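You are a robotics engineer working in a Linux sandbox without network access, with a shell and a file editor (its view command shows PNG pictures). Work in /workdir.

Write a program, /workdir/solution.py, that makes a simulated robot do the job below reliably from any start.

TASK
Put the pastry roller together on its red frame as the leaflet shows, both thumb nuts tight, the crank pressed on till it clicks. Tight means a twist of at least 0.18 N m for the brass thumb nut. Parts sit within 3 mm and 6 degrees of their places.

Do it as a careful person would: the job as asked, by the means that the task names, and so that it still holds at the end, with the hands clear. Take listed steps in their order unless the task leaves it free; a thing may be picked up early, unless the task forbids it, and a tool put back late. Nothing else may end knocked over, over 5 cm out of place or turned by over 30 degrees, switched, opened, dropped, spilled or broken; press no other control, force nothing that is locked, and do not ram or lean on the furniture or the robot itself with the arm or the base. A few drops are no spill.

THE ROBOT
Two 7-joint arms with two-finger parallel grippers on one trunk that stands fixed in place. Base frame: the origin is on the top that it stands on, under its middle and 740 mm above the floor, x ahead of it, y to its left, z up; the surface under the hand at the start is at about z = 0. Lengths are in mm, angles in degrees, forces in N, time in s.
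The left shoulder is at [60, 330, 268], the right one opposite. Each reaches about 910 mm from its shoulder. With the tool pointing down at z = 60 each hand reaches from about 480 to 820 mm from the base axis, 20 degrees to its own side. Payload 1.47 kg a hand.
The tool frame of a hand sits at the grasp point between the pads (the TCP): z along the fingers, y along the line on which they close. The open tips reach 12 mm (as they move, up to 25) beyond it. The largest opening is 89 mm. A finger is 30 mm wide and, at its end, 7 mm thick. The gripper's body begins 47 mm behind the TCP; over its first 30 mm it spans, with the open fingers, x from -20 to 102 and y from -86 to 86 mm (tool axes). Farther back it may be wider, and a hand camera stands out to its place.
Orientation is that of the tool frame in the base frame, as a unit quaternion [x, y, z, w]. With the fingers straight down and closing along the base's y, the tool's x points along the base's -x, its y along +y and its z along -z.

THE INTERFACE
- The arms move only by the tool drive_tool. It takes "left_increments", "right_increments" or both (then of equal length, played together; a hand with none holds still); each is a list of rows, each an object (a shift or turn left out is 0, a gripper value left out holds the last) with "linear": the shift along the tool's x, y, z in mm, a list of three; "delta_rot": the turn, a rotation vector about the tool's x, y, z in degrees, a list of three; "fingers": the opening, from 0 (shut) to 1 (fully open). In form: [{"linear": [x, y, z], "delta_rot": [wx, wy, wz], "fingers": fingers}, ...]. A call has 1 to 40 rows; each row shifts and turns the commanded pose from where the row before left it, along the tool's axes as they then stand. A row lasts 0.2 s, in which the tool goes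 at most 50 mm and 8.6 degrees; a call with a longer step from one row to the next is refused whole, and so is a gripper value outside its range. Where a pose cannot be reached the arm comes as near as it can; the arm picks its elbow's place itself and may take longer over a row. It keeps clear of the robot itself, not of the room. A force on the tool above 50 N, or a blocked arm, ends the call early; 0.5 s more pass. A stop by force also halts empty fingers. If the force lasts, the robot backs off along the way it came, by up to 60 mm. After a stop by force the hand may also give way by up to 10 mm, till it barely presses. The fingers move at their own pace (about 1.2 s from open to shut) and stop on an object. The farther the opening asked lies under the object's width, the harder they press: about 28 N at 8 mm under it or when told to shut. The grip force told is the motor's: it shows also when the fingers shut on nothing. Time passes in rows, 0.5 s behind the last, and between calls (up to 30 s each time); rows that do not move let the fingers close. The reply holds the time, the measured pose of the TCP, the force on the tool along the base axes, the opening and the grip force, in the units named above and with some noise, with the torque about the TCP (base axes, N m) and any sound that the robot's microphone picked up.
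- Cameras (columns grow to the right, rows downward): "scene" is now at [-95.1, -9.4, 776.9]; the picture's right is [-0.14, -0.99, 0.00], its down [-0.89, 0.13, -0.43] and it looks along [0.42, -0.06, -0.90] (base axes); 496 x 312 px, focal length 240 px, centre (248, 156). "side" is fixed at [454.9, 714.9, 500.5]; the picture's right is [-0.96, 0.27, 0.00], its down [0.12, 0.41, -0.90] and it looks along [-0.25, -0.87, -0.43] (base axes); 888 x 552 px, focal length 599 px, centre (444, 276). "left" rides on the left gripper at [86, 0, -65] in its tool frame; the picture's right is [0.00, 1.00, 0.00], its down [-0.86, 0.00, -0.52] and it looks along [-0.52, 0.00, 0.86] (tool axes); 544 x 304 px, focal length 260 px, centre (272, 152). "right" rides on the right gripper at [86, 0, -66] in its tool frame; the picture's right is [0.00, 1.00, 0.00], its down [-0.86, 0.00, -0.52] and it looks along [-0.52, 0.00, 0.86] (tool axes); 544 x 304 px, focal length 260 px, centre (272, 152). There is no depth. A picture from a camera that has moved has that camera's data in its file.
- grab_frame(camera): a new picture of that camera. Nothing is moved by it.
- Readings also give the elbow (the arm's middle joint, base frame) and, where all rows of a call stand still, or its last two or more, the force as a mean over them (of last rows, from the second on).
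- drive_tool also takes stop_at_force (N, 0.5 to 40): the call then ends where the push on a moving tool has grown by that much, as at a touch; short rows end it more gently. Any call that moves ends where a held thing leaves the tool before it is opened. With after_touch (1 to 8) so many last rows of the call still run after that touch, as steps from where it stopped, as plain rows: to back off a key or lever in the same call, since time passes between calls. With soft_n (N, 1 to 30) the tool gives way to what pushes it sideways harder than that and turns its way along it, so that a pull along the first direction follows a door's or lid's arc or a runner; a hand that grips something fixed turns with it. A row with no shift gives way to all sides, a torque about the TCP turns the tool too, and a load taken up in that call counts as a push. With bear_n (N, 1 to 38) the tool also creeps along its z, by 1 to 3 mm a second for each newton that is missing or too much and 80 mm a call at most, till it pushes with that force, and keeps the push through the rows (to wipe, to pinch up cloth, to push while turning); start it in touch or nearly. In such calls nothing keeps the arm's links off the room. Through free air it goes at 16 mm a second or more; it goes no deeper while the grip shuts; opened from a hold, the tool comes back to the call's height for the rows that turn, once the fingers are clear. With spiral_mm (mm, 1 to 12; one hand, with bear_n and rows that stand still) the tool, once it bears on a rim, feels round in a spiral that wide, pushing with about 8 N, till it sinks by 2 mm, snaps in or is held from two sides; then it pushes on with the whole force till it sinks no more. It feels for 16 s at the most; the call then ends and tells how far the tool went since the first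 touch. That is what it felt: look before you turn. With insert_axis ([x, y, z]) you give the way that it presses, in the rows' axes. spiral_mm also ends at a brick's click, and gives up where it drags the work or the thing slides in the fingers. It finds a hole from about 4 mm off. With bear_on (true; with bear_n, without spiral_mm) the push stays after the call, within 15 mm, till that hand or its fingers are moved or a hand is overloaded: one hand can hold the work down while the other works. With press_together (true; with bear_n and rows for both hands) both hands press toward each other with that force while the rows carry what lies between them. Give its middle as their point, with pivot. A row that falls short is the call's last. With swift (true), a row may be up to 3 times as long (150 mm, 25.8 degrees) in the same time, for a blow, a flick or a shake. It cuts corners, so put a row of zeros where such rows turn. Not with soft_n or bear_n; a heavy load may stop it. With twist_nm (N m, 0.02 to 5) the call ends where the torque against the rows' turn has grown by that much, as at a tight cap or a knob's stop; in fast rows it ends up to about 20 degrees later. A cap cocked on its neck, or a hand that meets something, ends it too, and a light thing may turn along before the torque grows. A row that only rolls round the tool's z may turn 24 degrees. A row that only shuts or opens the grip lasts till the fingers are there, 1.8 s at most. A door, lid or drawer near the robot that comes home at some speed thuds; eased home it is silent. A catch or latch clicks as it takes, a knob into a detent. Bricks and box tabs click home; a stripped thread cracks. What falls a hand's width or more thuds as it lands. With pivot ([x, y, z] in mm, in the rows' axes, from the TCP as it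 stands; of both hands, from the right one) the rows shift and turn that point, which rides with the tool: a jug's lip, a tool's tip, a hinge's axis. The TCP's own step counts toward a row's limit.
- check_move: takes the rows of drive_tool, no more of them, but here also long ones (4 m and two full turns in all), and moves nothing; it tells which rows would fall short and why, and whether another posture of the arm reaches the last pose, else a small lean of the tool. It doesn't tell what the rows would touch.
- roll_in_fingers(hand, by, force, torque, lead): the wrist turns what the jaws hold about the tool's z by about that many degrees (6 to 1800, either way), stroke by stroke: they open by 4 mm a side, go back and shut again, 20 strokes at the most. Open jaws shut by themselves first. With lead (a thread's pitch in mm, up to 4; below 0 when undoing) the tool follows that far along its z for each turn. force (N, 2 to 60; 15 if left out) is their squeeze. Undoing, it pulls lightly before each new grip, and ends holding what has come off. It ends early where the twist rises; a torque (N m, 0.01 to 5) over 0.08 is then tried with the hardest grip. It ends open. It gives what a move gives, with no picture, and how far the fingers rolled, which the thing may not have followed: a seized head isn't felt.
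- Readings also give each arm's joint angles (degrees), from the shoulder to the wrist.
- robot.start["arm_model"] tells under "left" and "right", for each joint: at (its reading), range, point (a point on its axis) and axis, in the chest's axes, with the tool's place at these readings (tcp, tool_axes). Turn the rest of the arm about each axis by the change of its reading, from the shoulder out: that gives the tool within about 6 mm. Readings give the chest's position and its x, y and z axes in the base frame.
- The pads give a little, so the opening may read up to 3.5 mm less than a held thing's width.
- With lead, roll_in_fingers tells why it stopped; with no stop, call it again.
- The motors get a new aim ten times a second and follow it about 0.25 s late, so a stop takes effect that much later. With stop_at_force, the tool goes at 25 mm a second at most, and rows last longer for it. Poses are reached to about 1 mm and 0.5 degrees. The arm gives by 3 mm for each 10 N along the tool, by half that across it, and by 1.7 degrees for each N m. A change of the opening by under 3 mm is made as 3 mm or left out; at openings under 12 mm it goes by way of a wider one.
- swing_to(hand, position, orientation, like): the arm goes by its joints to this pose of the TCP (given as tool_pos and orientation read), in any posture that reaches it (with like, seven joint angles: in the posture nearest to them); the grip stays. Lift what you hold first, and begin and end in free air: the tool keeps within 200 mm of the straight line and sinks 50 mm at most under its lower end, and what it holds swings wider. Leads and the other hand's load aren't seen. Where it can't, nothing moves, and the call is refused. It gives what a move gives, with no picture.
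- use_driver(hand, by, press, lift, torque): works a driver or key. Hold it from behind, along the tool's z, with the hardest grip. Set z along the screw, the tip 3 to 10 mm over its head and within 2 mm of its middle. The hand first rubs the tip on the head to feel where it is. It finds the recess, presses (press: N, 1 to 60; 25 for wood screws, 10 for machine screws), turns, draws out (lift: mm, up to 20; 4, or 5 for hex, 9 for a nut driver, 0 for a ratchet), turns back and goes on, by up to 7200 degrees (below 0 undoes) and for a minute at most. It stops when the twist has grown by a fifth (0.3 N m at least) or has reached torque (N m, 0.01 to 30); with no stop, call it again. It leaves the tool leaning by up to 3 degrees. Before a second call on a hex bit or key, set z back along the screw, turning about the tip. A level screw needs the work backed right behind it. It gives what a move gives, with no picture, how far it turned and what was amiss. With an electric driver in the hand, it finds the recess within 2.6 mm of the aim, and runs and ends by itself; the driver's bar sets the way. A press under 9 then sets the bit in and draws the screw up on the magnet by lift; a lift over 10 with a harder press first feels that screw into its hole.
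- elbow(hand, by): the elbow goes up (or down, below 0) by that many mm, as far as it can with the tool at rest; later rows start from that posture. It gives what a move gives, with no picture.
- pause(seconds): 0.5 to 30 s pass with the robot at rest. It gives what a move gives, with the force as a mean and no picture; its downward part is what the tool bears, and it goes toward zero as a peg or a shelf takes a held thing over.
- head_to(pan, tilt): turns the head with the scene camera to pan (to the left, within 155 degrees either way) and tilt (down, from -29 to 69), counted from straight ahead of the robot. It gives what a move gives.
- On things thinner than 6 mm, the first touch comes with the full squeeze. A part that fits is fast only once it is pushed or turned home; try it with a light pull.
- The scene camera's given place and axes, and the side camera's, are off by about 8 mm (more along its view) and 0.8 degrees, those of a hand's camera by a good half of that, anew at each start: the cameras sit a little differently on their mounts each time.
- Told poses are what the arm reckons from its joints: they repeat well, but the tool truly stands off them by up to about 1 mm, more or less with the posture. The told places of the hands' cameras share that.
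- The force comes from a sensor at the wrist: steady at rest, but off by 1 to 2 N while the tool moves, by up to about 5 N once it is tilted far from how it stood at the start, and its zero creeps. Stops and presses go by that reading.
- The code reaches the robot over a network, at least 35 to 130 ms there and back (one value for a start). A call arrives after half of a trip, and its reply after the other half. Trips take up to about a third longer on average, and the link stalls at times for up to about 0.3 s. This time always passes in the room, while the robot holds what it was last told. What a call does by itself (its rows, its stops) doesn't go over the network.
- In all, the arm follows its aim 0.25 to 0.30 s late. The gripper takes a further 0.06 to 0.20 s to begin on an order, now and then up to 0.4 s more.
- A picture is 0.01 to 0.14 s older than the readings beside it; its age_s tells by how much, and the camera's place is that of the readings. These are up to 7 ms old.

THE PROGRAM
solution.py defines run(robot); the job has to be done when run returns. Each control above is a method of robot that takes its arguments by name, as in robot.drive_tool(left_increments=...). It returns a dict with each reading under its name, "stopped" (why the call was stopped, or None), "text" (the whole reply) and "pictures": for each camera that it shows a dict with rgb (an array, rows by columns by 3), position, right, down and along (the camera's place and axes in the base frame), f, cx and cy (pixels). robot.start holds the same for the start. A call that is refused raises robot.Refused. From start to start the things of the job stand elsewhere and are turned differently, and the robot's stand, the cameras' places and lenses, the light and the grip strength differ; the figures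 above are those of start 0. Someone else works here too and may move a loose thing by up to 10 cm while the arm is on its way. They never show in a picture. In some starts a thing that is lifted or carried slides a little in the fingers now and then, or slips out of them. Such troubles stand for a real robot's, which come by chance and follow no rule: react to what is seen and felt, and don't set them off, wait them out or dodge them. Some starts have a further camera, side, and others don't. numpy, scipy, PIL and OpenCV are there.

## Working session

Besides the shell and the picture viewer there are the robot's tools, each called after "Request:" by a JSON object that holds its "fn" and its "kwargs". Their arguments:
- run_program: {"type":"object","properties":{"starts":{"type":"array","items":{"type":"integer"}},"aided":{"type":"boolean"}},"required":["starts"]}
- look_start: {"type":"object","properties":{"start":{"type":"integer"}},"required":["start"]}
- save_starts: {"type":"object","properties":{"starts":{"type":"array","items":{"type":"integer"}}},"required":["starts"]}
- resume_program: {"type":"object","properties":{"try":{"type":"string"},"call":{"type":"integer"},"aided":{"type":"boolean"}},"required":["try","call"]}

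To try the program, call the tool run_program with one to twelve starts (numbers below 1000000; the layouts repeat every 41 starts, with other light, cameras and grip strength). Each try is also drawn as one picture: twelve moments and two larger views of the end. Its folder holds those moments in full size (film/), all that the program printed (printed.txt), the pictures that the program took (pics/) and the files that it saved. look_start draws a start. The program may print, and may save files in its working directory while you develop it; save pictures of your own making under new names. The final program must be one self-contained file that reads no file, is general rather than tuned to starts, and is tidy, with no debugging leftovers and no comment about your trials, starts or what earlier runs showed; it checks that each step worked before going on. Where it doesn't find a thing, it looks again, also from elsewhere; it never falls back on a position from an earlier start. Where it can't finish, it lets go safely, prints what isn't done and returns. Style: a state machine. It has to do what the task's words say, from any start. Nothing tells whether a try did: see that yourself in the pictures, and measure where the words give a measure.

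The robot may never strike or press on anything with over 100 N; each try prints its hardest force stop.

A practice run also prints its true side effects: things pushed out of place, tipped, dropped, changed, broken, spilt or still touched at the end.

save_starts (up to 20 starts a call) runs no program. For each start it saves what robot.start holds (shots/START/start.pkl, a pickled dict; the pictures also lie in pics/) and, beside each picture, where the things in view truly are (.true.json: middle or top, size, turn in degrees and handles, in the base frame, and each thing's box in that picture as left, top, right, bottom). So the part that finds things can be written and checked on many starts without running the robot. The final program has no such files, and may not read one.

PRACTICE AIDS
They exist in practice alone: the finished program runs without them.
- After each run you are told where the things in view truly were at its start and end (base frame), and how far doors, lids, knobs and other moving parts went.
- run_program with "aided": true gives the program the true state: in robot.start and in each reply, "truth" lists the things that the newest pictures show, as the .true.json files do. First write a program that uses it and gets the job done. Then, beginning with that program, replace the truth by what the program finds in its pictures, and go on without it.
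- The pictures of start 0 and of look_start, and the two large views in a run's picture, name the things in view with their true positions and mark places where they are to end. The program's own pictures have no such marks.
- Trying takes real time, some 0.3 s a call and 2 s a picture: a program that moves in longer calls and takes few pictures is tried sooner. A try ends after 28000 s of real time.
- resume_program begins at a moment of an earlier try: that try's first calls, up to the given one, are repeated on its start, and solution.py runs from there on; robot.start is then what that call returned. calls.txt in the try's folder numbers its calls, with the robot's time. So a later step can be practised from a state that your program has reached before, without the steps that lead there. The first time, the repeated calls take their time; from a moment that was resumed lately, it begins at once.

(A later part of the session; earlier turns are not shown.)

```bash
cd /workdir; cat src/70_plan.py src/60_room.py
```

```text
# ---------------------------------------------------------------- grips and steps

DETOUR, FUTILE, HOPELESS = 11.0, 20.0, 50.0
LEANS = (0, 15, -15, 30, -30, 38, -38, 45, -45, 50, -50, 55, -55, 60, -60)


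class Grip:
    """How a hand holds a thing: the tool's pose in the thing's axes, and the thing's width there."""

    def __init__(self, tips, width, flaw=0.0):
        self.tool, self.width, self.flaw = tips @ shift(z=-tip_reach(width)), width, flaw


def from_above(spot, yaw, width, flaw=0.0):
    return Grip(flat(*spot, yaw) @ FINGERS_DOWN, width, flaw)


def turns_left(kind, place):
    """How many quarter turns a thing is from lying so that it can be put on."""
    quarters = round(math.acos(np.clip(place[2, 2], -1, 1)) / (math.pi / 2))
    return quarters % 2 if kind is SPACER else quarters


def pinch(kind, tips):
    """The grip that comes of shutting the fingers at a pose, or None; its flaw tells how easily the thing swings."""
    points = carry(inverse(tips), kind.skin)
    between = points[np.all(np.abs(points + 15 * Z) < (16.5, 36, 15), 1)]
    if len(between) < 20 or abs(between[:, 1].max() + between[:, 1].min()) > 1:
        return None
    width = np.ptp(between[:, 1])
    patch = between[between[:, 1] > width / 2 - 0.5, ::2]
    lever, size = norm(points[:, ::2].mean(0) - patch.mean(0)), norm(patch - patch.mean(0)).mean() + 0.1
    grip = Grip(tips, width, ((lever + 3) / size) ** 2 / 2)
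    near = carry(inverse(grip.tool), kind.cloud)
    clear = hand_shape(round(width + 8)).distance(np.vstack([near, near - 4 * Z])).min() > 1
    return grip if clear and grip.flaw < 14 else None


def landings(kind, tool, width):
    """The ways to set down a thing that is held with the tool at a pose in its axes, the best first.

    Each is the quarter turns that are left then, how far it has to drop and its place when it is let go.
    """
    found, hand = [], hand_shape(round(width + 8))
    for rest, twin in itertools.product(kind.rests, kind.twins):
        drop = max(1.5 - carry(rest @ twin @ tool, hand.hull)[:, 2].min(), 0)
        if (rest @ twin @ tool)[2, 2] < -0.45 and drop < 10:
            found.append((turns_left(kind, rest), drop, shift(z=drop) @ rest @ twin))
    return sorted(found, key=lambda landing: landing[:2])


@functools.cache
def slanting_grips(kind, up):
    """Grips, straight or aslant, for a thing that lies with a direction of its own upward.

    A grip that can't set a toppled thing down nearer to the right way up has a grave flaw.
    """
    grips, place = [], kind.grounded(pose(turn=Rotation.align_vectors([Z], [up])[0].as_matrix()))
    lines = {(*np.round(carry(place @ twin, centre), 1), *np.round(side * (place @ twin)[:3, :3] @ axis, 3))
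             for (centre, axis), twin, side in itertools.product(kind.pinches, kind.twins, (-1, 1))}
    flattest = min(abs(line[5]) for line in lines)
    for line, lean in itertools.product(sorted(lines), LEANS):
        middle, closing = np.array(line[:3]), unit(np.array(line[3:]))
        if abs(closing[2]) > (flattest + 0.1 if kind is NUT else 0.6 if flattest > 0.01 else 0.1):
            continue
        across = unit(np.cross(Z, closing))
        turn, options = pose(turn=np.column_stack([across, closing, np.cross(across, closing)])) @ spin(Y * lean), []
        for aside, depth in itertools.product((0, -6, 6, -12, 12), (9, 4, -1)):
            tips = shift(*middle) @ turn @ shift(aside, 0, depth)
            sunk = 1.5 - carry(tips, [(-15, 0, 0), (15, 0, 0)])[:, 2].min()
            grip = pinch(kind, inverse(place) @ shift(z=max(sunk, 0)) @ tips)
            for left, drop, _ in landings(kind, grip.tool, grip.width)[:1] if grip else ():
                grip.flaw += (lean / 35) ** 2 + drop / 2 + FUTILE * (left >= max(turns_left(kind, place), 1))
                options.append(grip)
        for grip in sorted(options, key=lambda option: option.flaw)[:1]:
            grips += [grip] * all(np.abs(grip.tool - other.tool).max() > 0.1 for other in grips)
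    return grips


class Step:
    """One part to put on.

    Its place is in the frame's axes, and it comes there against the direction `back`.  It first
    meets the work `entry` mm short of its place and is let go `release` mm short of it.  In place
    it may look `leeway` mm short.  The rolls are the angles at which it may hang there.
    """

    def __init__(self, kind, place, grips, entry, release=0.0, leeway=3.5, back=Z, rolls=(0,), which=""):
        self.label, self.kind, self.place, self.grips = f"{which} {kind.name}".strip(), kind, place, grips
        self.entry, self.release, self.leeway, self.back, self.rolls = entry, release, leeway, back, rolls

    def short_by(self, distance, roll=0.0):
        return shift(*self.back * distance) @ self.place @ spin(Y * roll)


def leaflet_steps():
    block = [from_above((0, 0, 18), yaw, 14) for yaw in (0, 180)]
    spacer = [from_above((0, 0, 1.8), yaw, 14) for yaw in (0, 180)]
    roller = [from_above((0, -off * side, -9), 90 * side, 36, off / 6 - 2) for side in (-1, 1) for off in (12, 24, 36)]
    bridge = [from_above((0, 0, 12), yaw, 21.2) for yaw in (90, -90)]
    nut = [from_above((0, 0, 7), yaw, 25.6) for yaw in range(0, 360, 90)]
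    chute = [from_above((0, y, 5.5), yaw, 3.5) for y in (-54.25, 54.25) for yaw in (0, 180)]
    crank = [from_above((26, -15, -8), yaw, 6) for yaw in (0, 180)]
    first, spacers, second, top = DECK_Z + np.cumsum([0, BLOCK_HEIGHT, SPACER_HEIGHT, BLOCK_HEIGHT])
    axle, sides = NOTCH_Z + SHAFT_RADIUS, (("left", SIDE_Y), ("right", -SIDE_Y))
    nuts = top + BRIDGE_HEIGHT
    return [
        *(Step(BLOCK, shift(0, y, first), block, STUD_Z - first, 22, which=f"lower {side}") for side, y in sides),
        Step(DRIVE_ROLLER, shift(z=first + axle), roller, 26, leeway=5.5),
        *(Step(SPACER, shift(0, y, spacers), spacer, STUD_Z - spacers, 13, which=side) for side, y in sides),
        *(Step(BLOCK, shift(0, y, second), block, STUD_Z - second, which=f"upper {side}") for side, y in sides),
        Step(TOP_ROLLER, shift(z=second + axle), roller, 26, leeway=5.5),
        Step(BRIDGE, shift(z=top), bridge, STUD_Z - top),
        *(Step(NUT, shift(-POST_X * np.sign(y), y, nuts), nut, STUD_Z - nuts, which=side) for side, y in sides),
        Step(CHUTE, shift(PEG_X, 0, PEG_SHOULDER_Z), chute, PEG_Z - PEG_SHOULDER_Z),
        Step(CRANK, shift(0, STUB_ROOT_Y, first + axle) @ spin(Y * 50), crank, STUB_ROOT_Y - STUB_END_Y,
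             back=-Y, rolls=sorted(range(-2, 70, 6), key=lambda roll: abs(roll - 40)))]


class Pick:
    """A way to take a thing: the arm, the grip and the opening with which the fingers come.

    The twin tells how the thing's axes lie in those of its sighting.  After a direct pick the
    thing can go straight to its place.
    """

    def __init__(self, arm, thing, twin, grip, opening, cost, direct=True):
        self.arm, self.thing, self.twin, self.grip, self.opening = arm, thing, twin, grip, opening
        self.direct = direct
        self.cost = cost + max(-np.sign(arm.kinematics.shoulder[1]) * thing.spot[1] - 80, 0) / 60

    @property
    def tool(self):
        return self.thing.place @ self.twin @ self.grip.tool

    def is_like(self, other):
        apart = self.tool - other.tool
        return self.arm is other.arm and norm(apart[:3, 3]) < 30 and np.abs(apart[:3, :3]).max() < 0.2


def cheapest_opening(obstacles, arm, tool, width):
    wide = obstacles.cost(arm, tool, width + 18), width + 18
    return wide if wide[0] < 1.5 else min(wide, (obstacles.cost(arm, tool, width + 9) + 1.5, width + 9))


def direct_picks(room, arms, step, thing):
    """The picks after which a thing can go straight to its place."""
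    obstacles = room.obstacles(thing)
    for arm, grip in itertools.product(arms, step.grips):
        twins = [twin for twin in step.kind.twins if (thing.place @ twin @ grip.tool)[2, 2] < -0.95]
        tools = [room.frame @ step.short_by(short) @ grip.tool for short in (step.release, step.entry + 50)]
        placing = max(arm.kinematics.best(tool)[1] for tool in tools) if twins else math.inf
        placing += 8 * (1 - Obstacles.gap(hand_shape(round(grip.width)), tools[0], STANDS_CLOUD) / 30)
        for twin in twins if placing < math.inf else ():
            tool = thing.place @ twin @ grip.tool
            cost, opening = cheapest_opening(obstacles, arm, tool, grip.width)
            if cost < math.inf:
                yield Pick(arm, thing, twin, grip, opening, cost + 2 * placing + grip.flaw + 25 * (1 + tool[2, 2]))


def slanting_picks(room, arms, thing):
    """The picks that get a thing off the top, to set it down where it is handier."""
    obstacles = room.obstacles(thing)
    for arm, grip in itertools.product(arms, slanting_grips(thing.kind, tuple(np.round(thing.place[2, :3], 2)))):
        cost, opening = cheapest_opening(obstacles, arm, thing.place @ grip.tool, grip.width)
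        if cost < math.inf:
            yield Pick(arm, thing, np.eye(4), grip, opening, cost + grip.flaw + DETOUR, direct=False)


def ranked_picks(room, arms, step, things, haste=0.0):
    """All picks, the best first; in haste, direct ones are preferred all the more."""
    picks = [pick for thing in things for pick in direct_picks(room, arms, step, thing)]
    easy = [pick for pick in picks if pick.cost < DETOUR]
    yield from sorted(easy, key=lambda pick: pick.cost + (pick.arm is not arms[0]))
    picks += [pick for thing in things for pick in slanting_picks(room, arms, thing)]
    yield from sorted((pick for pick in picks if pick not in easy), key=lambda pick: pick.cost - haste * pick.direct)


class Shove(Pick):
    """A push with shut fingers, from a pose of their tips and by a level shift."""

    def __init__(self, arm, thing, tips, way, cost):
        super().__init__(arm, thing, np.eye(4), Grip(inverse(thing.place) @ tips, 0), 0, cost, direct=False)
        self.way = way


def ways_into_the_open(room, obstacles, thing):
    """For each direction the best shift that brings a thing onto free wood, with its cost."""
    shape, inland = thing.kind.shape, distances_to(~room.bare)
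    least = min(obstacles.clearance(shape, thing.place), 2) - 1.5
    for yaw in range(0, 360, 15):
        options = []
        for length in range(10, 210, 10):
            way = length * spin(Z * yaw)[:3, 0]
            gap, hull = obstacles.clearance(shape, shift(*way) @ thing.place), carry(thing.place, shape.hull) + way
            if gap < least:
                break
            if length > 30 and inland[cell_of(hull)].min() > 10 and hull[:, 0].min() > 90:
                spot = thing.spot + way
                cramped = max(180 - STANDS.distance(spot), 0) + 2 * max(spot[0] - room.frame[0, 3] - 140, 0)
                options.append((length / 25 + (30 - gap) / 2 + cramped / 6, way))
        yield from sorted(options, key=first_of)[:1]


def pushing_poses(obstacles, arm, thing, way, height):
    """Poses of a shut hand behind a thing from which it can push it along a way, with their costs.

    The hand leans no more than it has to.
    """
    points, found = carry(thing.place, thing.kind.cloud), []
    for lean, slopes in ((0, [0]), (20, range(0, 360, 90)), (33, range(0, 360, 30))):
        for slope, turn in itertools.product(slopes, range(0, 360, 90)) if not found else ():
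            hinge = spin(Z * slope)[:3, :3] @ unit(np.cross(Z, thing.spot - arm.kinematics.shoulder))
            tips = shift(*thing.spot[:2], height + lean / 4) @ spin(hinge * lean) @ spin(Z * (heading_of(way) + turn))
            tool = tips @ FINGERS_DOWN @ shift(z=-tip_reach(0))
            if obstacles.cost(arm, shift(*way / 3) @ tool, 0) < 12:
                while Obstacles.gap(hand_shape(0), tool, points) < 4:
                    tool = shift(*-4 * unit(way)) @ tool
                cost = max(obstacles.cost(arm, shift(*way * share) @ tool, 0) for share in (0, 0.35, 0.7, 1))
                found += [(cost + lean / 12 + (turn % 180 == 0), tool)] * int(cost < 12)
    return found


def shoves(room, arms, thing):
    """The ways to push a thing clear of what hems it in."""
    obstacles, points = room.obstacles(thing), carry(thing.place, thing.kind.cloud)
    heights = [height for height in points[:, 2].min() + (2, 11) if height < points[:, 2].max() - 4]
    ways = sorted(ways_into_the_open(room, obstacles, thing), key=first_of)[:12]
    for (toil, way), arm, height in itertools.product(ways, arms, heights):
        for cost, tool in pushing_poses(obstacles, arm, thing, way, height):
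            yield Shove(arm, thing, tool @ shift(z=tip_reach(0)), way + 5 * unit(way),
                        toil + cost + (height > heights[0]))


def way_out(obstacles, kind, place, tool, width):
    """The level shift that takes a part on the top to where it can be lifted."""
    shifts = [length * spin(Z * yaw)[:3, 0] for length in range(0, 130, 10) for yaw in range(0, 360, 20)]
    hand, hull = hand_shape(round(width)), carry(shift(z=50) @ place, kind.shape.hull)
    shifts = [step for step in shifts if obstacles.lets_rise(hull + step) and step @ tool[:3, 2] <= 0.3 * norm(step)]

    def badness(step):
        moves = [shift(*step * share + 7 * Z) for share in (0.5, 1)]
        gap = min(obstacles.clearance(shape, move @ at)
                  for move in moves for shape, at in ((kind.shape, place), (hand, tool)))
        return norm(step) - 8 * min(gap, 8)

    return min(shifts[:40], key=badness) if shifts and norm(shifts[0]) else np.zeros(3)


def stopovers(room, arms, step, hold, width):
    """Places where the first arm can set down what it holds; first those from which the step can go on."""
    kind, obstacles, arm = step.kind, room.obstacles(), arms[0]
    spots, free = room.free_spots(norm(kind.shape.corners[0] - kind.shape.middle) * 0.7 + 15)
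    reach = norm(spots[:, None, :2] - [one.kinematics.shoulder[:2] for one in arms])
    merit = np.minimum(free, 90) - 0.5 * np.maximum(260 - reach.min(1), 0) - 0.08 * norm(spots - arm.tool[:3, 3])
    chosen = []
    for spot in spots[np.argsort(-merit)]:
        chosen += [spot] * (len(chosen) < 14 and all(norm(spot - other) > 50 for other in chosen))
    hanging = FINGERS_DOWN @ hold
    hanging = shift(z=-min(kind.lowest(hanging), -tip_reach(width) - 1.5)) @ hanging
    for landing in [landing[2] for landing in landings(kind, inverse(hold), width)[:2]] + [hanging]:
        centred, unhandy = shift(*-carry(landing, kind.shape.middle)[:2]) @ landing, []
        easy = DETOUR + 0.7 * FUTILE if turns_left(kind, landing) else DETOUR - 2
        for spot in chosen:
            places = [flat(*spot, yaw) @ centred for yaw in range(0, 360, 30)]
            costs = [(obstacles.cost(arm, place @ inverse(hold), width + 8), place) for place in places]
            for cost, place in sorted(costs, key=first_of)[:6:2]:
                if cost > 10 or min(obstacles.load_clearance(kind, shift(z=40) @ place),
                                    obstacles.clearance(kind.shape, place)) < 15:
                    continue
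                later = ranked_picks(room, arms, step, [Thing(kind, kind.grounded(place))])
                prospect = 0 if not kind.can_rest(landing) else next((pick.cost for pick in later), math.inf)
                if prospect < easy:
                    yield place
                else:
                    unhandy.append((prospect, place))
        yield from (place for _, place in sorted(unhandy, key=first_of)[:4])


# ---------------------------------------------------------------- the room

CELL, REVIEWED = 5.0, 190.0
CELLS = np.stack(np.meshgrid(np.arange(-100, 860, CELL), np.arange(-950, 600, CELL), 0.0, indexing="ij"), -1)[:, :, 0]
STANDS = Shape([upright(60, y, zs, radius) for y in (-330, 330) for zs, radius in (((0, 12), 64), ((0, 330), 50))]
               + [upright(0, 0, (0, 110), 50), Rod((0, 0, 100), (-50, 0, 450), 30)])
STANDS_CLOUD = STANDS.cloud(10.0)
OVERHANGS = Shape([Box((-40, 160), (y - 100, y + 100), (30, 400)) for y in (-330, 330)])


def distances_to(mask):
    return CELL * cv2.distanceTransform((~mask).view(np.uint8), cv2.DIST_L2, 5)


def cell_of(points):
    indices = np.round((np.asarray(points)[..., :2] - CELLS[0, 0, :2]) / CELL).astype(int)
    return tuple(np.clip(indices, 0, np.array(CELLS.shape[:2]) - 1).T)


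def footprint(points):
    mask = np.zeros(CELLS.shape[:2], bool)
    mask[cell_of(points)] = True
    return mask


class Thing:
    """A loose part and where it lies."""

    def __init__(self, kind, place):
        self.kind = kind
        self.lies_at(place)

    @property
    def spot(self):
        return carry(self.place, self.kind.shape.middle)

    @property
    def slack(self):
        return ON_TOP if self.kind.lowest(self.place) < 1 else ASKEW / 4

    def lies_at(self, place):
        self.place = self.kind.grounded(place) if self.kind.lowest(place) < 2.5 else place


class Stray(Thing):
    """Something of a colour that covers some cells of the top and isn't recognised."""

    def __init__(self, cells, colour):
        (x, y), (length, width), yaw = cv2.minAreaRect(cells[:, :2].astype(np.float32))
        shape = Shape([Box((-length / 2, length / 2), (-width / 2, width / 2), (0, 20))])
        super().__init__(Kind("stray", shape, colour), flat(x, y, 0, yaw))
        self.colour = colour


class Room:
    """What is known of the place: the bare wood, the leaflets behind it, the frame and the parts."""

    def __init__(self):
        self.bare = np.zeros(CELLS.shape[:2], bool)
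        self.frame, self.measured, self.built, self.loose = None, False, [], []
        self.backdrop = self.strange = np.zeros((0, 3))

    def note_wood(self, view):
        """Marks the wood that a view shows; brown drawings on a leaflet don't join the top's front."""
        _, labels = cv2.connectedComponents(grown(view.colours["wood"] & ~view.fingers(4), -1).view(np.uint8))
        pixels = view.project(CELLS)
        inside = view.within(pixels) & (carry(inverse(view.eye), CELLS)[..., 2] > 30)
        pieces = np.zeros(self.bare.shape, int)
        pieces[inside] = labels[tuple(np.round(pixels[inside]).astype(int).T[::-1])]
        self.bare |= np.isin(pieces, pieces[CELLS[..., 0] < 400]) & (pieces > 0)

    def search_table(self, kind, views, fallen):
        """Sightings of a kind of part on or at the wood round the frame."""
        near = distances_to(self.bare) < 45

        def on_wood(spots):
            return ((spots[:, 0] > -30) & (np.abs(spots[:, 1] - self.frame[1, 3]) < 520) & near[cell_of(spots)]
                    & (norm(spots - (-30, 0, 0)) > 90))

        return search(kind, views, fallen, 0.0, on_wood, self.shapes())

    def search_frame(self, kind, views):
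        """Sightings of a kind of part that has fallen on the frame's deck or on the work."""
        top = max([DECK_Z + 20] + [carry(place, built.shape.hull)[:, 2].max() for built, place in self.built])
        levels = [(DECK_Z, ON_TOP)] + [(level, ASKEW) for level in np.arange(DECK_Z + 5, top + 10, 13)]
        return [found for level, slack in levels
                for found in search(kind, views, True, level, self.is_over_frame, self.shapes(), slack)]

    def review(self, views, centre):
        """Fits the loose parts round a spot anew; forgets the strays and what isn't there any more."""
        for thing in [thing for thing in self.loose if norm(thing.spot - centre) < REVIEWED]:
            sighting = Sighting(thing.kind, thing.place, views, thing.slack, self.shapes(), reaches=(6, 4, 2.5, 1.5))
            log("review", thing.kind.name, thing.spot, sighting.fit.moved, np.array([sighting.merit, sighting.fit.seen]))  #dev
            if isinstance(thing, Stray) or sighting.merit < 0.3 and sighting.fit.seen > 0.5:
                self.loose.remove(thing)
            elif sighting.merit > 0.5:
                thing.lies_at(sighting.place)

    def note_strays(self, views, centre):
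        """Notes what else stands round a spot where there was bare wood."""
        covered = grown(self.bare, -1) & (norm(CELLS - centre * (1, 1, 0)) < REVIEWED - 20)
        votes = {colour: np.zeros(covered.shape) for colour in ("red", "blue", "dark", "pale", "gold")}
        known = [(STANDS, np.eye(4)), *self.shapes(), *((thing.kind.shape, thing.place) for thing in self.loose)]
        for view in views:
            pixels = view.project(CELLS + 4 * Z)
            covered &= view.within(pixels)
            at = tuple(np.round(pixels * covered[..., None]).astype(int).T[::-1].transpose(0, 2, 1))
            open_to_view = ~grown(np.any([view.paint(*shape) for shape in known], 0) | view.fingers(1), 4)[at]
            covered &= ~view.colours["wood"][at]
            votes = {colour: count + (view.colours[colour][at] & open_to_view) for colour, count in votes.items()}
        covered &= sum(votes.values()) > 0
        solid = cv2.morphologyEx(covered.view(np.uint8), cv2.MORPH_OPEN, np.ones((3, 3), np.uint8))
        count, labels = cv2.connectedComponents(solid)
        for blob in (labels == label for label in range(1, count)):
            if np.mean(sum(votes.values())[blob] > 1) > 0.2:
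                self.loose.append(Stray(CELLS[blob], max(votes, key=lambda colour: votes[colour][blob].sum())))
                log("stray", self.loose[-1].colour, self.loose[-1].spot, blob.sum())  #dev

    def is_over_frame(self, spots, margin=15):
        return FRAME_BODY.distance(carry(inverse(self.frame), spots * (1, 1, 0) + 40 * Z)) < margin

    def is_in_the_work(self, thing):
        """Whether a thing would reach into the frame or into what is on it."""
        points = carry(thing.place, thing.kind.cloud)
        return any(np.mean(shape.distance(carry(inverse(at), points)) < -1.5) > 0.03 for shape, at in self.shapes())

    def is_unlikely(self, thing):
        """Whether a thing would lie toppled where something else has stood all along."""
        return thing.place[2, 2] < 0.95 and self.bare[cell_of(carry(thing.place, thing.kind.cloud))].mean() < 0.9

    def lying(self, kind):
        return [thing for thing in self.loose if thing.kind is kind]

    def round_about(self, things):
        """Some loose things and those that lie close to them."""
        points = np.vstack([carry(thing.place, thing.kind.cloud) for thing in things])
        return [other for other in self.loose if Obstacles.gap(other.kind.shape, other.place, points) < 25]

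    def outline(self):
        """Takes all that rises behind the wood for leaflets, and all else that is unknown for low things."""
        self.bare |= grown(footprint(self.cloud()), 2)
        xs, ys, (frame_x, frame_y) = CELLS[:, 0, 0], CELLS[0, :, 1], self.frame[:2, 3]
        hidden = ~grown(grown(self.bare, -1), 1) | (CELLS[..., 0] > xs[-24])
        deep = cv2.morphologyEx(hidden.view(np.uint8), cv2.MORPH_OPEN, np.ones((21, 1), np.uint8)) > 0
        fronts = xs[np.argmax(deep & (CELLS[..., 0] > frame_x + 125), 0)] - CELL
        wall = np.median(fronts[np.abs(ys - frame_y) < 150]) + 210
        self.backdrop = np.array([(min(front + 0.72 * z, wall), y, z)
                                  for front, y in zip(fronts[::2], ys[::2]) for z in range(0, 480, 12)])
        edges = CELLS[~grown(self.bare, 1) & grown(self.bare, 5) & (CELLS[..., 0] < fronts)]
        self.strange = np.vstack([edges + 15 * Z, edges + 35 * Z])

    def standing(self):
        """The frame and what is on it, as kinds and places."""
        return [(FRAME, self.frame)] + self.built

    def shapes(self):
        return [(kind.shape, place) for kind, place in self.standing()]

    def cloud(self, without=None):
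        things = self.standing() + [(thing.kind, thing.place) for thing in self.loose if thing is not without]
        return np.vstack([carry(place, kind.cloud) for kind, place in things])

    def obstacles(self, without=None):
        return Obstacles(self.cloud(without), self.backdrop, self.strange)

    def free_spots(self, radius):
        """Spots on the wood that have so much room round them, with the room that each has."""
        room = distances_to(~self.bare | footprint(self.cloud()))[::4, ::4]
        spots = CELLS[::4, ::4]
        offset = spots - self.frame[:3, 3]
        good = (room > radius) & (spots[..., 0] > 130) & (offset[..., 0] < 130) & (np.abs(offset[..., 1]) < 360)
        return spots[good], room[good]


class Obstacles:
    """Points on all that a hand must keep clear of."""

    def __init__(self, things, backdrop, strange):
        self.points = np.vstack([things, backdrop, STANDS_CLOUD])
        self.margins = np.repeat([0.0, 7.0, 7.0], [len(things), len(backdrop), len(STANDS_CLOUD)])
        self.tall, self.strange = np.vstack([things[things[:, 2] > 90], backdrop[::3]]), strange

    @staticmethod
    def gap(shape, place, points, margins=0.0):
        """The least distance from a shape to points, as far as 30 mm."""
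        local = carry(inverse(place), points)
        near = largest(np.maximum(shape.corners[0] - local, local - shape.corners[-1])) < 37
        return np.min(shape.distance(local[near]) - np.broadcast_to(margins, len(points))[near], initial=30.0)

    def clearance(self, shape, place):
        return self.gap(shape, place, self.points, self.margins)

    def lets_rise(self, points):
        """Whether points are out of the room round the arms' stands, and off the wall."""
        return OVERHANGS.distance(points).min() > 0 and points[:, 0].max() < self.points[:, 0].max() - 25

    def load_clearance(self, kind, place):
        """A carried part also has to stay out of the room round the arms' stands."""
        return min(self.clearance(kind.shape, place), OVERHANGS.distance(carry(place, kind.shape.hull)).min() + 10)

    def cost(self, arm, tool, opening):
        """How awkward it is for an arm to be at a pose; infinite where it can't be."""
        joints, strain = arm.kinematics.best(tool)
        if joints is None:
            return math.inf
        hand = hand_shape(round(opening))
        elbow, wrist, _ = arm.kinematics.links(joints)
        gap = min(self.clearance(hand, tool), Rod(wrist, elbow, 70).distance(self.tall).min())
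        if gap < 1.5 or carry(tool, hand.hull)[:, 2].min() < 0.5:
            return math.inf
        spots = np.array([tool[:2, 3], wrist[:2]])
        crowding = max(230 - norm(spots - arm.kinematics.shoulder[:2] * (1, -1)).min(), 0) / 6
        crowding += max(crowding - 4, 0) ** 2 + max(140 - norm(spots).min(), 0) / 12
        return (strain + crowding + 6 * max(1 - gap / 12, 0) ** 2
                + 3 * np.clip(1 - self.gap(hand, tool, self.strange) / 8, 0, 2))
```

```bash
cd /workdir; sed -n 300,398p src/80_job.py
```

```text
        for target in targets:
            over_frame = room.is_over_frame(target, 30)
            self.last_seen = target
            views = self.look_at(target * (1, 1, 0) + over_frame * DECK_Z * Z, 300, 2)
            self.last_seen, known = None, room.lying(kind)
            if not views:
                continue
            room.review(views, target)
            sightings = [found for lost in self.missing_kinds() for found in room.search_table(lost, views, True)]
            if self.missing(kind) > 0 and over_frame:
                if self.sight_on_frame(views)[0] is not None:
                    return self.inspect
                sightings += [found for found in room.search_frame(kind, views)
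                              if found.merit > 0.62 - doubt and len(views) > 1]
            self.note_things(sightings, views, 0.5 - doubt)
            room.note_strays(views, target)
            if self.missing(kind) < 1 or any(thing not in known for thing in room.lying(kind)):
                return self.choose
            strays = [thing for thing in room.loose if isinstance(thing, Stray) and thing.colour == kind.marks[0][0]]
            if self.setbacks < PATIENCE // 2 and self.reach_to_shove(strays):
                return self.shove
        self.mistaken = []
        self.vain_searches += 1
        self.setbacks += PATIENCE // 4
        raise Trouble("it is not to be found")

    # ------------------------------------------------------------ states: fetching a part

    def reach(self, picks):
        """Brings a hand in front of the first pick that it can get to; False if there is none."""
        ruled_out = list(self.failed_picks)
        for pick in picks:
            if (pick.arm, pick.grip) not in self.failed_grips and not any(pick.is_like(other) for other in ruled_out):
                log("try", self.step.label, pick.direct, pick.arm.hand, pick.cost, pick.thing.spot, pick.tool[:3, 2], pick.opening, getattr(pick, "way", ""))  #dev
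                self.work_with(pick.arm)
                if self.travel(pick.tool @ shift(z=-105), pick.tool, opening=pick.opening):
                    self.pick = pick
                    return True
                ruled_out.append(pick)
        return False

    def reach_to_take(self, things, limit=math.inf):
        picks = ranked_picks(self.room, self.both, self.step, things, haste=5 * self.setbacks)
        return self.reach(pick for pick in picks if pick.cost < limit)

    def reach_to_shove(self, things):
        options = [shove for thing in things for shove in shoves(self.room, self.both, thing)]
        return self.reach(sorted(options, key=lambda shove: shove.cost))

    def choose(self):
        """Goes for a part of the next step; one that has fallen on the frame comes first."""
        things = self.room.lying(self.step.kind)
        if self.setbacks >= PATIENCE:
            raise Trouble("it has been tried too often")
        if not things or self.last_seen is not None:
            return self.find
        on_frame = [thing for thing in things if thing.spot[2] > DECK_Z]
        if self.reach_to_take(on_frame) or self.reach_to_take(things, HOPELESS):
            return self.approach
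        self.failed_grips = []
        if self.reach_to_shove(self.room.round_about(things)):
            return self.shove
        if self.reach_to_take(things):
            return self.approach
        self.failed_picks = []
        self.forget(things[0])
        raise Trouble("no hand can get at it")

    def shove(self):
        """Slides a thing that can't be gripped, or that is in the way, to where there is room."""
        arm, shove = self.arm, self.pick
        self.failed_picks.append(shove)
        self.room.loose.remove(shove.thing)
        self.lose(shove.thing.spot + shove.way / 2)
        if arm.drive(shove.tool, stride=5, stop_at_force=6):
            arm.drive(shift(*shove.way) @ shove.tool, stride=5, stop_at_force=10)
            arm.go(shift(*-5 * unit(shove.way)) @ arm.aim)
        arm.go(arm.aim @ shift(z=-60), stride=12)
        return self.choose

    def approach(self):
        """Makes sure that the part still lies there, and comes down round it."""
        arm, pick, thing = self.arm, self.pick, self.pick.thing
        above, views = arm.aim, [self.look()]
        sighting = self.confirm(thing, views)
        there = sighting.merit > 0.5 - 0.07 * self.vain_searches or sighting.likeness > 0.55
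        if there:
            arm.go(pick.tool @ shift(z=-40), rest=2)
            sighting = self.confirm(thing, views + [self.look()])
            there = sighting.merit > 0.3 or sighting.likeness > 0.55
        if not there:
            self.forget(thing)
            self.failed_picks.append(pick)
            arm.go(above)
            return self.choose
        if not (arm.step_to(pick.tool @ shift(z=-8), stride=5, stop_at_force=8)
                and arm.step_to(pick.tool, stride=3, stop_at_force=8)):
            self.fail_pick("the fingers met something on the way down")
        log("at grasp", (inverse(pick.tool) @ arm.tool)[:3, 3], arm.force)  #dev
```

```bash
cd /workdir; cat src/50_arm.py src/45_find.py
```

```text
# ---------------------------------------------------------------- the arms

FINGERS_DOWN = spin(Y * 180)
FULL_OPENING = 88.8
UPPER_ARM, FOREARM, WRIST = np.array([[52.5, 0, 293], [-77.5, 0, 342.5], [-76, 0, 246.8]])


def turns(axis, angles):
    """Rotation matrices about one axis, for one angle or many."""
    angles = np.radians(angles)[..., None, None]
    cross = np.cross(np.eye(3), axis)
    return np.eye(3) + np.sin(angles) * cross + (1 - np.cos(angles)) * (cross @ cross)


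class Kinematics:
    """The postures of one arm, with its elbow up."""

    def __init__(self, model, chest):
        self.shoulder = np.array(model["point"][0]) + chest
        self.signs = np.where(np.arange(7) % 2, 1.0, np.sign(model["axis"][0][2]))
        self.limits = np.array(model["range"])

    def links(self, joints):
        """Where the elbow and the wrist are, and the tool's pose."""
        matrices = [turns(axis, angle) for axis, angle in zip((Z, Y, Z, Y, Z, Y, Z), joints * self.signs)]
        upper = matrices[0] @ matrices[1] @ matrices[2]
        lower = upper @ matrices[3]
        hand = lower @ matrices[4] @ matrices[5]
        elbow = self.shoulder + upper @ UPPER_ARM
        wrist = elbow + lower @ FOREARM
        return elbow, wrist, pose(wrist + hand @ WRIST, hand @ matrices[6] @ turns(Z, 180.0))

    def tool(self, joints):
        return self.links(joints)[2]

    def postures(self, tool):
        """Joint angles that reach a pose, for a fan of angles of the last joint."""
        last = np.arange(-172.0, 173.0, 2.0)
        wrist = tool[:3, :3] @ turns(Z, -last - 180)
        reach = tool[:3, 3] - wrist @ WRIST - self.shoulder
        cosine = (norm(reach) ** 2 - UPPER_ARM @ UPPER_ARM - FOREARM @ FOREARM) / (2 * norm(UPPER_ARM) * norm(FOREARM))
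        bend = np.degrees(np.arccos(np.clip(cosine, -1, 1)) + math.atan2(UPPER_ARM[0], UPPER_ARM[2])
                          - math.atan2(FOREARM[0], FOREARM[2]))
        local, reach, hinge = unit(UPPER_ARM @ turns(Y, bend) + FOREARM), unit(reach), wrist[:, :, 1]
        first = unit(reach - hinge * np.sum(reach * hinge, 1)[:, None])
        share = local[:, 2:] / np.sum(reach * first, 1)[:, None]
        valid = (np.abs(cosine) < 1) & (np.abs(share[:, 0]) < 1)
        found = []
        for side in (-1, 1):
            forward = first * share + side * np.cross(hinge, first) * np.sqrt(np.maximum(1 - share ** 2, 0))
            across = unit(reach - forward * local[:, 2:]) * np.sign(local[:, :1])
            lower = np.stack([across, np.cross(forward, across), forward], 2)
            upper, rest = lower @ turns(Y, -bend), lower.transpose(0, 2, 1) @ wrist
            lean = np.where(upper[:, 2, 0] > 0, -1.0, 1.0)
            angles = np.degrees([np.arctan2(lean * upper[:, 1, 2], lean * upper[:, 0, 2]),
                                 lean * np.arccos(np.clip(upper[:, 2, 2], -1, 1)),
                                 np.arctan2(lean * upper[:, 2, 1], -lean * upper[:, 2, 0]), np.radians(bend),
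                                 np.arctan2(-rest[:, 0, 1], rest[:, 1, 1]),
                                 np.arctan2(-rest[:, 2, 0], rest[:, 2, 2]), np.radians(last)])
            found.append((angles.T * self.signs)[valid])
        return np.concatenate(found)

    def best(self, tool):
        """The most natural posture for a pose and its strain; (None, inf) where there is none."""
        joints = self.postures(tool)
        room = np.minimum(joints - self.limits[:, 0], self.limits[:, 1] - joints)
        swivel = np.abs(joints[:, 2] * np.sin(np.radians(joints[:, 1])))
        fit = (room.min(1) > 3) & (swivel < 20) & (np.abs(joints[:, 4]) < 110) & (joints[:, 5] > 8)
        fit &= (joints[:, 3] > 36) & (np.abs(joints[:, 0]) < 160)
        if not fit.any():
            return None, math.inf
        strain = np.sum(np.maximum(1 - room / (30, 30, 30, 25, 30, 30, 50), 0) ** 2, 1) * 4
        strain += (swivel / 12) ** 2 + (joints[:, 2] / 120) ** 2 + (joints[:, 4] / 90) ** 2
        strain += np.maximum(1 - (joints[:, 3] - 23) / 40, 0) ** 2 * 6 + np.maximum(1 - joints[:, 5] / 30, 0) ** 2 * 3
        pick = np.argmin(np.where(fit, strain, math.inf))
        return joints[pick], strain[pick]


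class Trouble(Exception):
    """A step did not go as planned."""


class Arm:
    """One arm with its gripper and camera."""

    def __init__(self, robot, hand):
        self.robot, self.hand = robot, hand
        self.kinematics = Kinematics(robot.start["arm_model"][hand], np.array(robot.start["chest position"]))
        self.camera = Camera()
        self.take(robot.start)
        self.aim = self.tool

    def take(self, reply):
        """Notes the readings of a reply."""
        def reading(name):
            return np.array(reply[f"{self.hand}_{name}"], float)

        self.tool = pose(reading("tool_pos"), Rotation.from_quat(reading("orientation")).as_matrix())
        self.force, self.torque = reading("contact_force"), reading("ft_torque")  #dev
        self.joints = reading("joint angles")
        self.opening, self.squeeze = float(reading("grip_width")), float(reading("grip_force"))
        self.stopped, self.text = reply["stopped"], reply["text"]
        self.short = f"{self.hand} hand out of reach" in self.text
        self.heard_click = any("snap" in line or "click" in line for line in self.text.splitlines() if "heard" in line)

    def holds(self, width):
        return self.opening > width - min(4, width / 2)

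    def call(self, control, **arguments):
        """Runs a control that decides by itself where the tool ends."""
        self.take(getattr(self.robot, control)(hand=self.hand, **arguments))
        self.aim = self.tool

    def rows(self, way, stride, swing=8.4):
        """The rows that lead from the commanded pose through the poses of a way."""
        rows, at = [], self.aim
        for goal in way:
            step, turn = goal[:3, 3] - at[:3, 3], turn_of(inverse(at) @ goal)
            count = max(1, math.ceil(norm(step) / stride), math.ceil(norm(turn) / swing))
            for k in range(count):
                axes = (at @ spin(turn * k / count))[:3, :3]
                rows.append({"linear": (step @ axes / count).tolist(), "delta_rot": (turn / count).tolist()})
            at = goal
        return rows

    def drive(self, *way, stride=45.0, opening=None, rest=0, **options):
        """Moves through the poses of a way; True if it got to the end."""
        rows = self.rows(way, stride) + [{} for _ in range(rest)]
        if opening is not None:
            rows[0]["fingers"] = min(opening / FULL_OPENING, 1.0)
        for first in range(0, len(rows), 40):
            self.take(self.robot.drive_tool(**{f"{self.hand}_increments": rows[first:first + 40]}, **options))
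            if self.stopped or self.short:
                self.aim = self.tool
                return False
        self.aim = way[-1] if way else self.aim
        return True

    def go(self, *way, **options):
        """Moves through free air."""
        if not self.drive(*way, **options):
            raise Trouble(f"the {self.hand} arm: {self.stopped or 'a pose is out of reach'}")
        if norm(self.tool[:3, 3] - self.aim[:3, 3]) > 2.5:
            self.aim = self.tool

    def reaches(self, *way):
        """Asks the robot whether it can follow a way."""
        rows = self.rows(way if len(way) < 30 else [way[0], *way[1:-4:2], *way[-4:]], 400.0, 90.0)
        return "fall short" not in self.robot.check_move(**{f"{self.hand}_increments": rows[:40]})["text"]

    def grip(self, opening):
        self.drive(opening=opening, rest=1)

    def step_to(self, goal, **options):
        """Moves to a pose nearby, allowing for a part of what the tool stands off its aim."""
        return self.drive(shift(*0.3 * (self.aim - self.tool)[:3, 3]) @ goal, rest=2, **options)

    def arc(self, start, goal):
        """A way between two poses that turns the joints evenly; the start lies near the tool."""
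        joints, _ = self.kinematics.best(goal)
        if joints is None:
            raise Trouble(f"the {self.hand} arm has no posture for a pose")
        first, last = self.kinematics.tool(self.joints), self.kinematics.tool(joints)
        count = 1 + int(max(norm(goal[:3, 3] - start[:3, 3]) / 42, norm(turn_of(inverse(first) @ goal)) / 8,
                            abs(joints[6] - self.joints[6]) / 8))
        way = []
        for share in np.arange(1, count) / count:
            between = self.kinematics.tool(self.joints + share * (joints - self.joints))
            between[:3, 3] += (1 - share) * (start - first)[:3, 3] + share * (goal - last)[:3, 3]
            between[0, 3] = min(between[0, 3], max(start[0, 3], goal[0, 3], 380))
            between[2, 3] = (1 - share) * start[2, 3] + share * goal[2, 3]
            way.append(between)
        return way + [goal]

    def swing(self, goal):
        """Climbs, then goes by the joints to a high pose and into its most natural posture; True if it did."""
        joints, _ = self.kinematics.best(goal)
        if not (self.drive(raised(self.aim, 300)) or self.drive(shift(x=100) @ raised(self.aim, 300))):
            return False
        try:
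            self.call("swing_to", position=goal[:3, 3].tolist(), like=joints.tolist(),
                      orientation=Rotation.from_matrix(goal[:3, :3]).as_quat().tolist())
        except self.robot.Refused:
            return False
        return not self.stopped

    def raise_elbow(self):
        if abs(self.joints[2] * math.sin(math.radians(self.joints[1]))) > 14:
            self.call("elbow", by=200)

    def look(self):
        picture = self.robot.grab_frame(camera=self.hand)["pictures"][self.hand]
        return View(picture, self.camera, self.tool, self.opening)


# ---------------------------------------------------------------- finding things

ON_TOP = np.array([8.0, 8.0, 0.3, 0.0, 0.0, 12.0])
ASKEW = np.array([8.0, 8.0, 8.0, 8.0, 8.0, 12.0])


class Stencil:
    """A thing in one of its stances as seen from above, for a quick search through a picture.

    It has points on the level edges, with their headings, and points of each colour.  They are
    counted from an anchor, which has the first colour.
    """

    def __init__(self, kind, stance):
        self.colour, mark = kind.marks[0]
        anchor = carry(stance, mark.solids[0].hull().mean(0))
        self.height, self.place, self.pitch = anchor[2], shift(*-anchor) @ stance, kind.size ** 0.75 / 8
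        points, tangents, _, shows = kind.shape.edges(carry(inverse(self.place), 2000 * Z), 2.0)
        points, tangents = carry(self.place, points), tangents @ stance[:3, :3].T
        level = shows & (np.abs(tangents[:, 2]) < 0.6)
        points, tangents = points[level], tangents[level]
        rarity = np.cumsum(np.sum(np.abs(tangents @ tangents.T) > 0.7, 1) ** -0.6)
        chosen = np.searchsorted(rarity, along(72, 1) * rarity[-1])
        self.points, self.headings = points[chosen], heading_of(tangents[chosen])
        self.marks = [(colour, carry(self.place, np.random.default_rng(0).choice(mark.cloud(4.0), 24)))
                      for colour, mark in kind.marks]

    def spots(self, view, coloured, level, wanted):
        """Where the anchor may be, judging by the colour."""
        points = view.ground(np.argwhere(coloured)[:, ::-1], level + self.height)
        cells = np.round(points[norm(points - view.eye[:3, 3]) < 600] / self.pitch) @ (1, 1j, 0)
        spots = np.outer(np.unique(cells), (1, -1j, 0)).real * self.pitch + (level + self.height) * Z
        return spots[wanted(spots)]

    def guesses(self, view, level, wanted):
        """Places at which the stencil suits the picture, each with a score."""
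        clear = ~view.fingers(3 if view.camera.calibrated else 14)
        distances = np.pad(np.where(clear, view.edge_distances, 99), ((0, 0), (1, 1), (1, 1)), constant_values=99)
        coloured = {colour: np.pad(grown(view.colours[colour], round(self.pitch / 2)) & clear, 1)
                    for colour, _ in self.marks}
        spots, found = self.spots(view, grown(view.colours[self.colour], 1) & clear, level, wanted), []
        to_eye = inverse(view.eye)
        local = carry(to_eye, spots).astype(np.float32)

        def pixels(origins, offsets):
            x, y, depth = origins.T[..., None] + (to_eye[:3, :3] @ offsets.T).astype(np.float32)[:, None]
            scale = view.focal / np.maximum(depth, 12)
            return tuple(np.clip(side * scale + centre + 1.5, 0, size + 1).astype(np.int32)
                         for side, centre, size in zip((y, x), view.centre[::-1].tolist(), view.size))

        for yaw in 360 * along(2 * np.pi * norm(self.points).max(), 1.7 * self.pitch):
            filled = np.min([coloured[colour][pixels(local, carry(spin(Z * yaw), points))].mean(1)
                             for colour, points in self.marks], 0)
            some = np.flatnonzero(filled > 0.4)
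            ways = np.round((self.headings + yaw) / HEADING_STEP).astype(int) % len(distances)
            misses = distances[(ways, *pixels(local[some], carry(spin(Z * yaw), self.points)))]
            leeway = 1 + 0.8 * self.pitch * view.focal / local[some, 2:]
            scores = np.maximum(1 - (misses / leeway) ** 2, 0).mean(1) * np.minimum(filled[some] + 0.3, 1)
            found += [(scores[k], flat(*spots[some[k]], yaw) @ self.place)
                      for k in np.argsort(-scores)[:12] if scores[k] > 0.3]
        return found


@functools.cache
def stencils(kind):
    return [Stencil(kind, stance) for stance in kind.stances]


def guesses(view, kind, fallen, level, wanted):
    """The most likely places of a kind of thing in one view."""
    kept = []
    for stencil in stencils(kind) if fallen else stencils(kind)[:1]:
        spots = []
        for _, place in sorted(stencil.guesses(view, level, wanted), key=lambda guess: -guess[0]):
            spot = carry(place, kind.shape.middle)
            close = [other for at, other in spots if norm(spot - at) < 0.4 * kind.size]
            if len(close) < 3 and len(spots) < 12 and all(kind.gap(place, other) > kind.size / 8 for other in close):
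                spots.append((spot, place))
        kept += [place for _, place in spots]
    return kept


class Sighting:
    """A thing fitted to views from a guess, and how well they bear it out.

    The likeness goes by the edges.  The merit also asks that it has its colour and stands apart
    from its ground, and the proof that most of it shows.
    """

    def __init__(self, kind, guess, views, slack=ON_TOP, others=(), **options):
        self.kind = kind
        self.fit = Fit(kind.shape, guess, views, slack, others=others, **options)
        self.place = self.fit.place
        self.spot = carry(self.place, kind.shape.middle)
        inside, beside = np.zeros((len(kind.marks), 2)), np.zeros(2)
        for view in views:
            clear, whole = ~view.fingers(3), view.paint(kind.shape, self.place)
            for other, at in others:
                if norm(carry(at, other.middle) - view.eye[:3, 3]) < norm(self.spot - view.eye[:3, 3]):
                    clear &= ~view.paint(other, at)
            cores = [grown(view.paint(mark, self.place), -1) & clear for _, mark in kind.marks]
            inside += [(view.colours[colour][core].sum(), core.sum()) for (colour, _), core in zip(kind.marks, cores)]
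            if cores[0].any():
                rim = grown(whole, 5) & ~grown(whole, 2) & clear
                unlike = norm((view.tones[rim] - np.median(view.tones[cores[0]], 0)) / (0.3, 0.2, 0.1)) > 1
                beside += np.maximum(view.colours["wood"][rim], 0.65 * unlike).sum(), rim.sum()
        self.filled, self.apart = np.min((inside[:, 0] + 1) / (inside[:, 1] + 2)), (beside[0] + 3) / (beside[1] + 3)
        edges = (1 - kind.inner) * self.fit.support + kind.inner * self.fit.detail
        coloured = min(1.0, self.filled / (0.7 if kind.marks[0][0] in ("dark", "blue") else 0.45))
        self.likeness = edges * (0.7 + 0.3 * min(1.0, self.filled / 0.45))
        self.merit = edges * coloured * min(1.0, self.apart / 0.75)
        self.proof = self.merit * min(1.0, self.fit.seen / 0.85)


def showing(views, shape, place):
    """The views that hold most of a shape."""
    return [view for view in views if view.within(view.project(carry(place, shape.corners))).mean() > 0.5]


def overlap(one, two):
    """Whether two things, each with a kind and a place, claim the same piece of the top."""
    first, second = ({*map(tuple, carry(thing.place, thing.kind.cloud)[:, :2] // 5)} for thing in (one, two))
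    return len(first & second) > 0.2 * min(len(first), len(second))


def search(kind, views, fallen=False, level=0.0, wanted=lambda spots: spots[:, 0] > -100, others=(), slack=ON_TOP):
    """Sightings of a kind of thing at different spots, the best first; a fallen one may lie any way."""
    first = [Sighting(kind, guess, [view], others=others, reaches=(6, 4, 2.5, 1.5))
             for view in views for guess in guesses(view, kind, fallen, level, wanted)]
    kept = []
    for sighting in sorted(first, key=lambda found: -found.proof):
        if sighting.proof > 0.3 and sum(norm(sighting.spot - other.spot) < 30 for other in kept) < 3:
            kept.append(sighting)
    found = []
    for sighting in kept:
        fitting = [view for view in showing(views, kind.shape, sighting.place) if view.camera.calibrated]
        if fitting:
            reaches = (8, 6, 4, 2.5, 1.5, 1.5)[0 if slack is ASKEW else 2:]
            sighting = Sighting(kind, sighting.place, fitting, slack, others, reaches=reaches)
        if fallen and len(fitting) > 1 and sighting.merit < 0.6:
            leaning = Sighting(kind, sighting.place, fitting, ASKEW / 2, others)
            sighting = leaning if leaning.merit > sighting.merit + 0.15 else sighting
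        found.append(sighting)
    found.sort(key=lambda sighting: -sighting.merit)
    return [one for k, one in enumerate(found) if not any(overlap(one, two) for two in found[:k])]


def calibrate(rough, views):
    """Fits the frame and the cameras' mounts together; gives the frame's sighting."""
    cameras = [camera for camera in {view.camera for view in views} if sum(view.camera is camera for view in views) > 1]
    slack, rough = (30, 30, 0, 0, 0, 8), shift(z=-rough[2, 3]) @ rough
    body = Fit(FRAME_BODY, rough, views, slack, reaches=(24, 16, 10, 6, 4, 3), unsure=cameras, colour="red").place
    both_ways = [body @ shift(*FRAME_BODY.middle) @ spin(Z * yaw) @ shift(*-FRAME_BODY.middle) for yaw in (0, 180)]
    pins = [Fit(FRAME_PINS, place, views, (1, 1, 1, 0, 0, 0.3), reaches=(3, 2, 1.5)) for place in both_ways]
    place = both_ways[np.argmax([fit.support for fit in pins])]
    for camera in cameras:
        camera.calibrated = True
    return Sighting(FRAME, place, views, slack, reaches=(6, 4, 2.5, 1.5, 1.5), unsure=cameras + views, margin=4)
```

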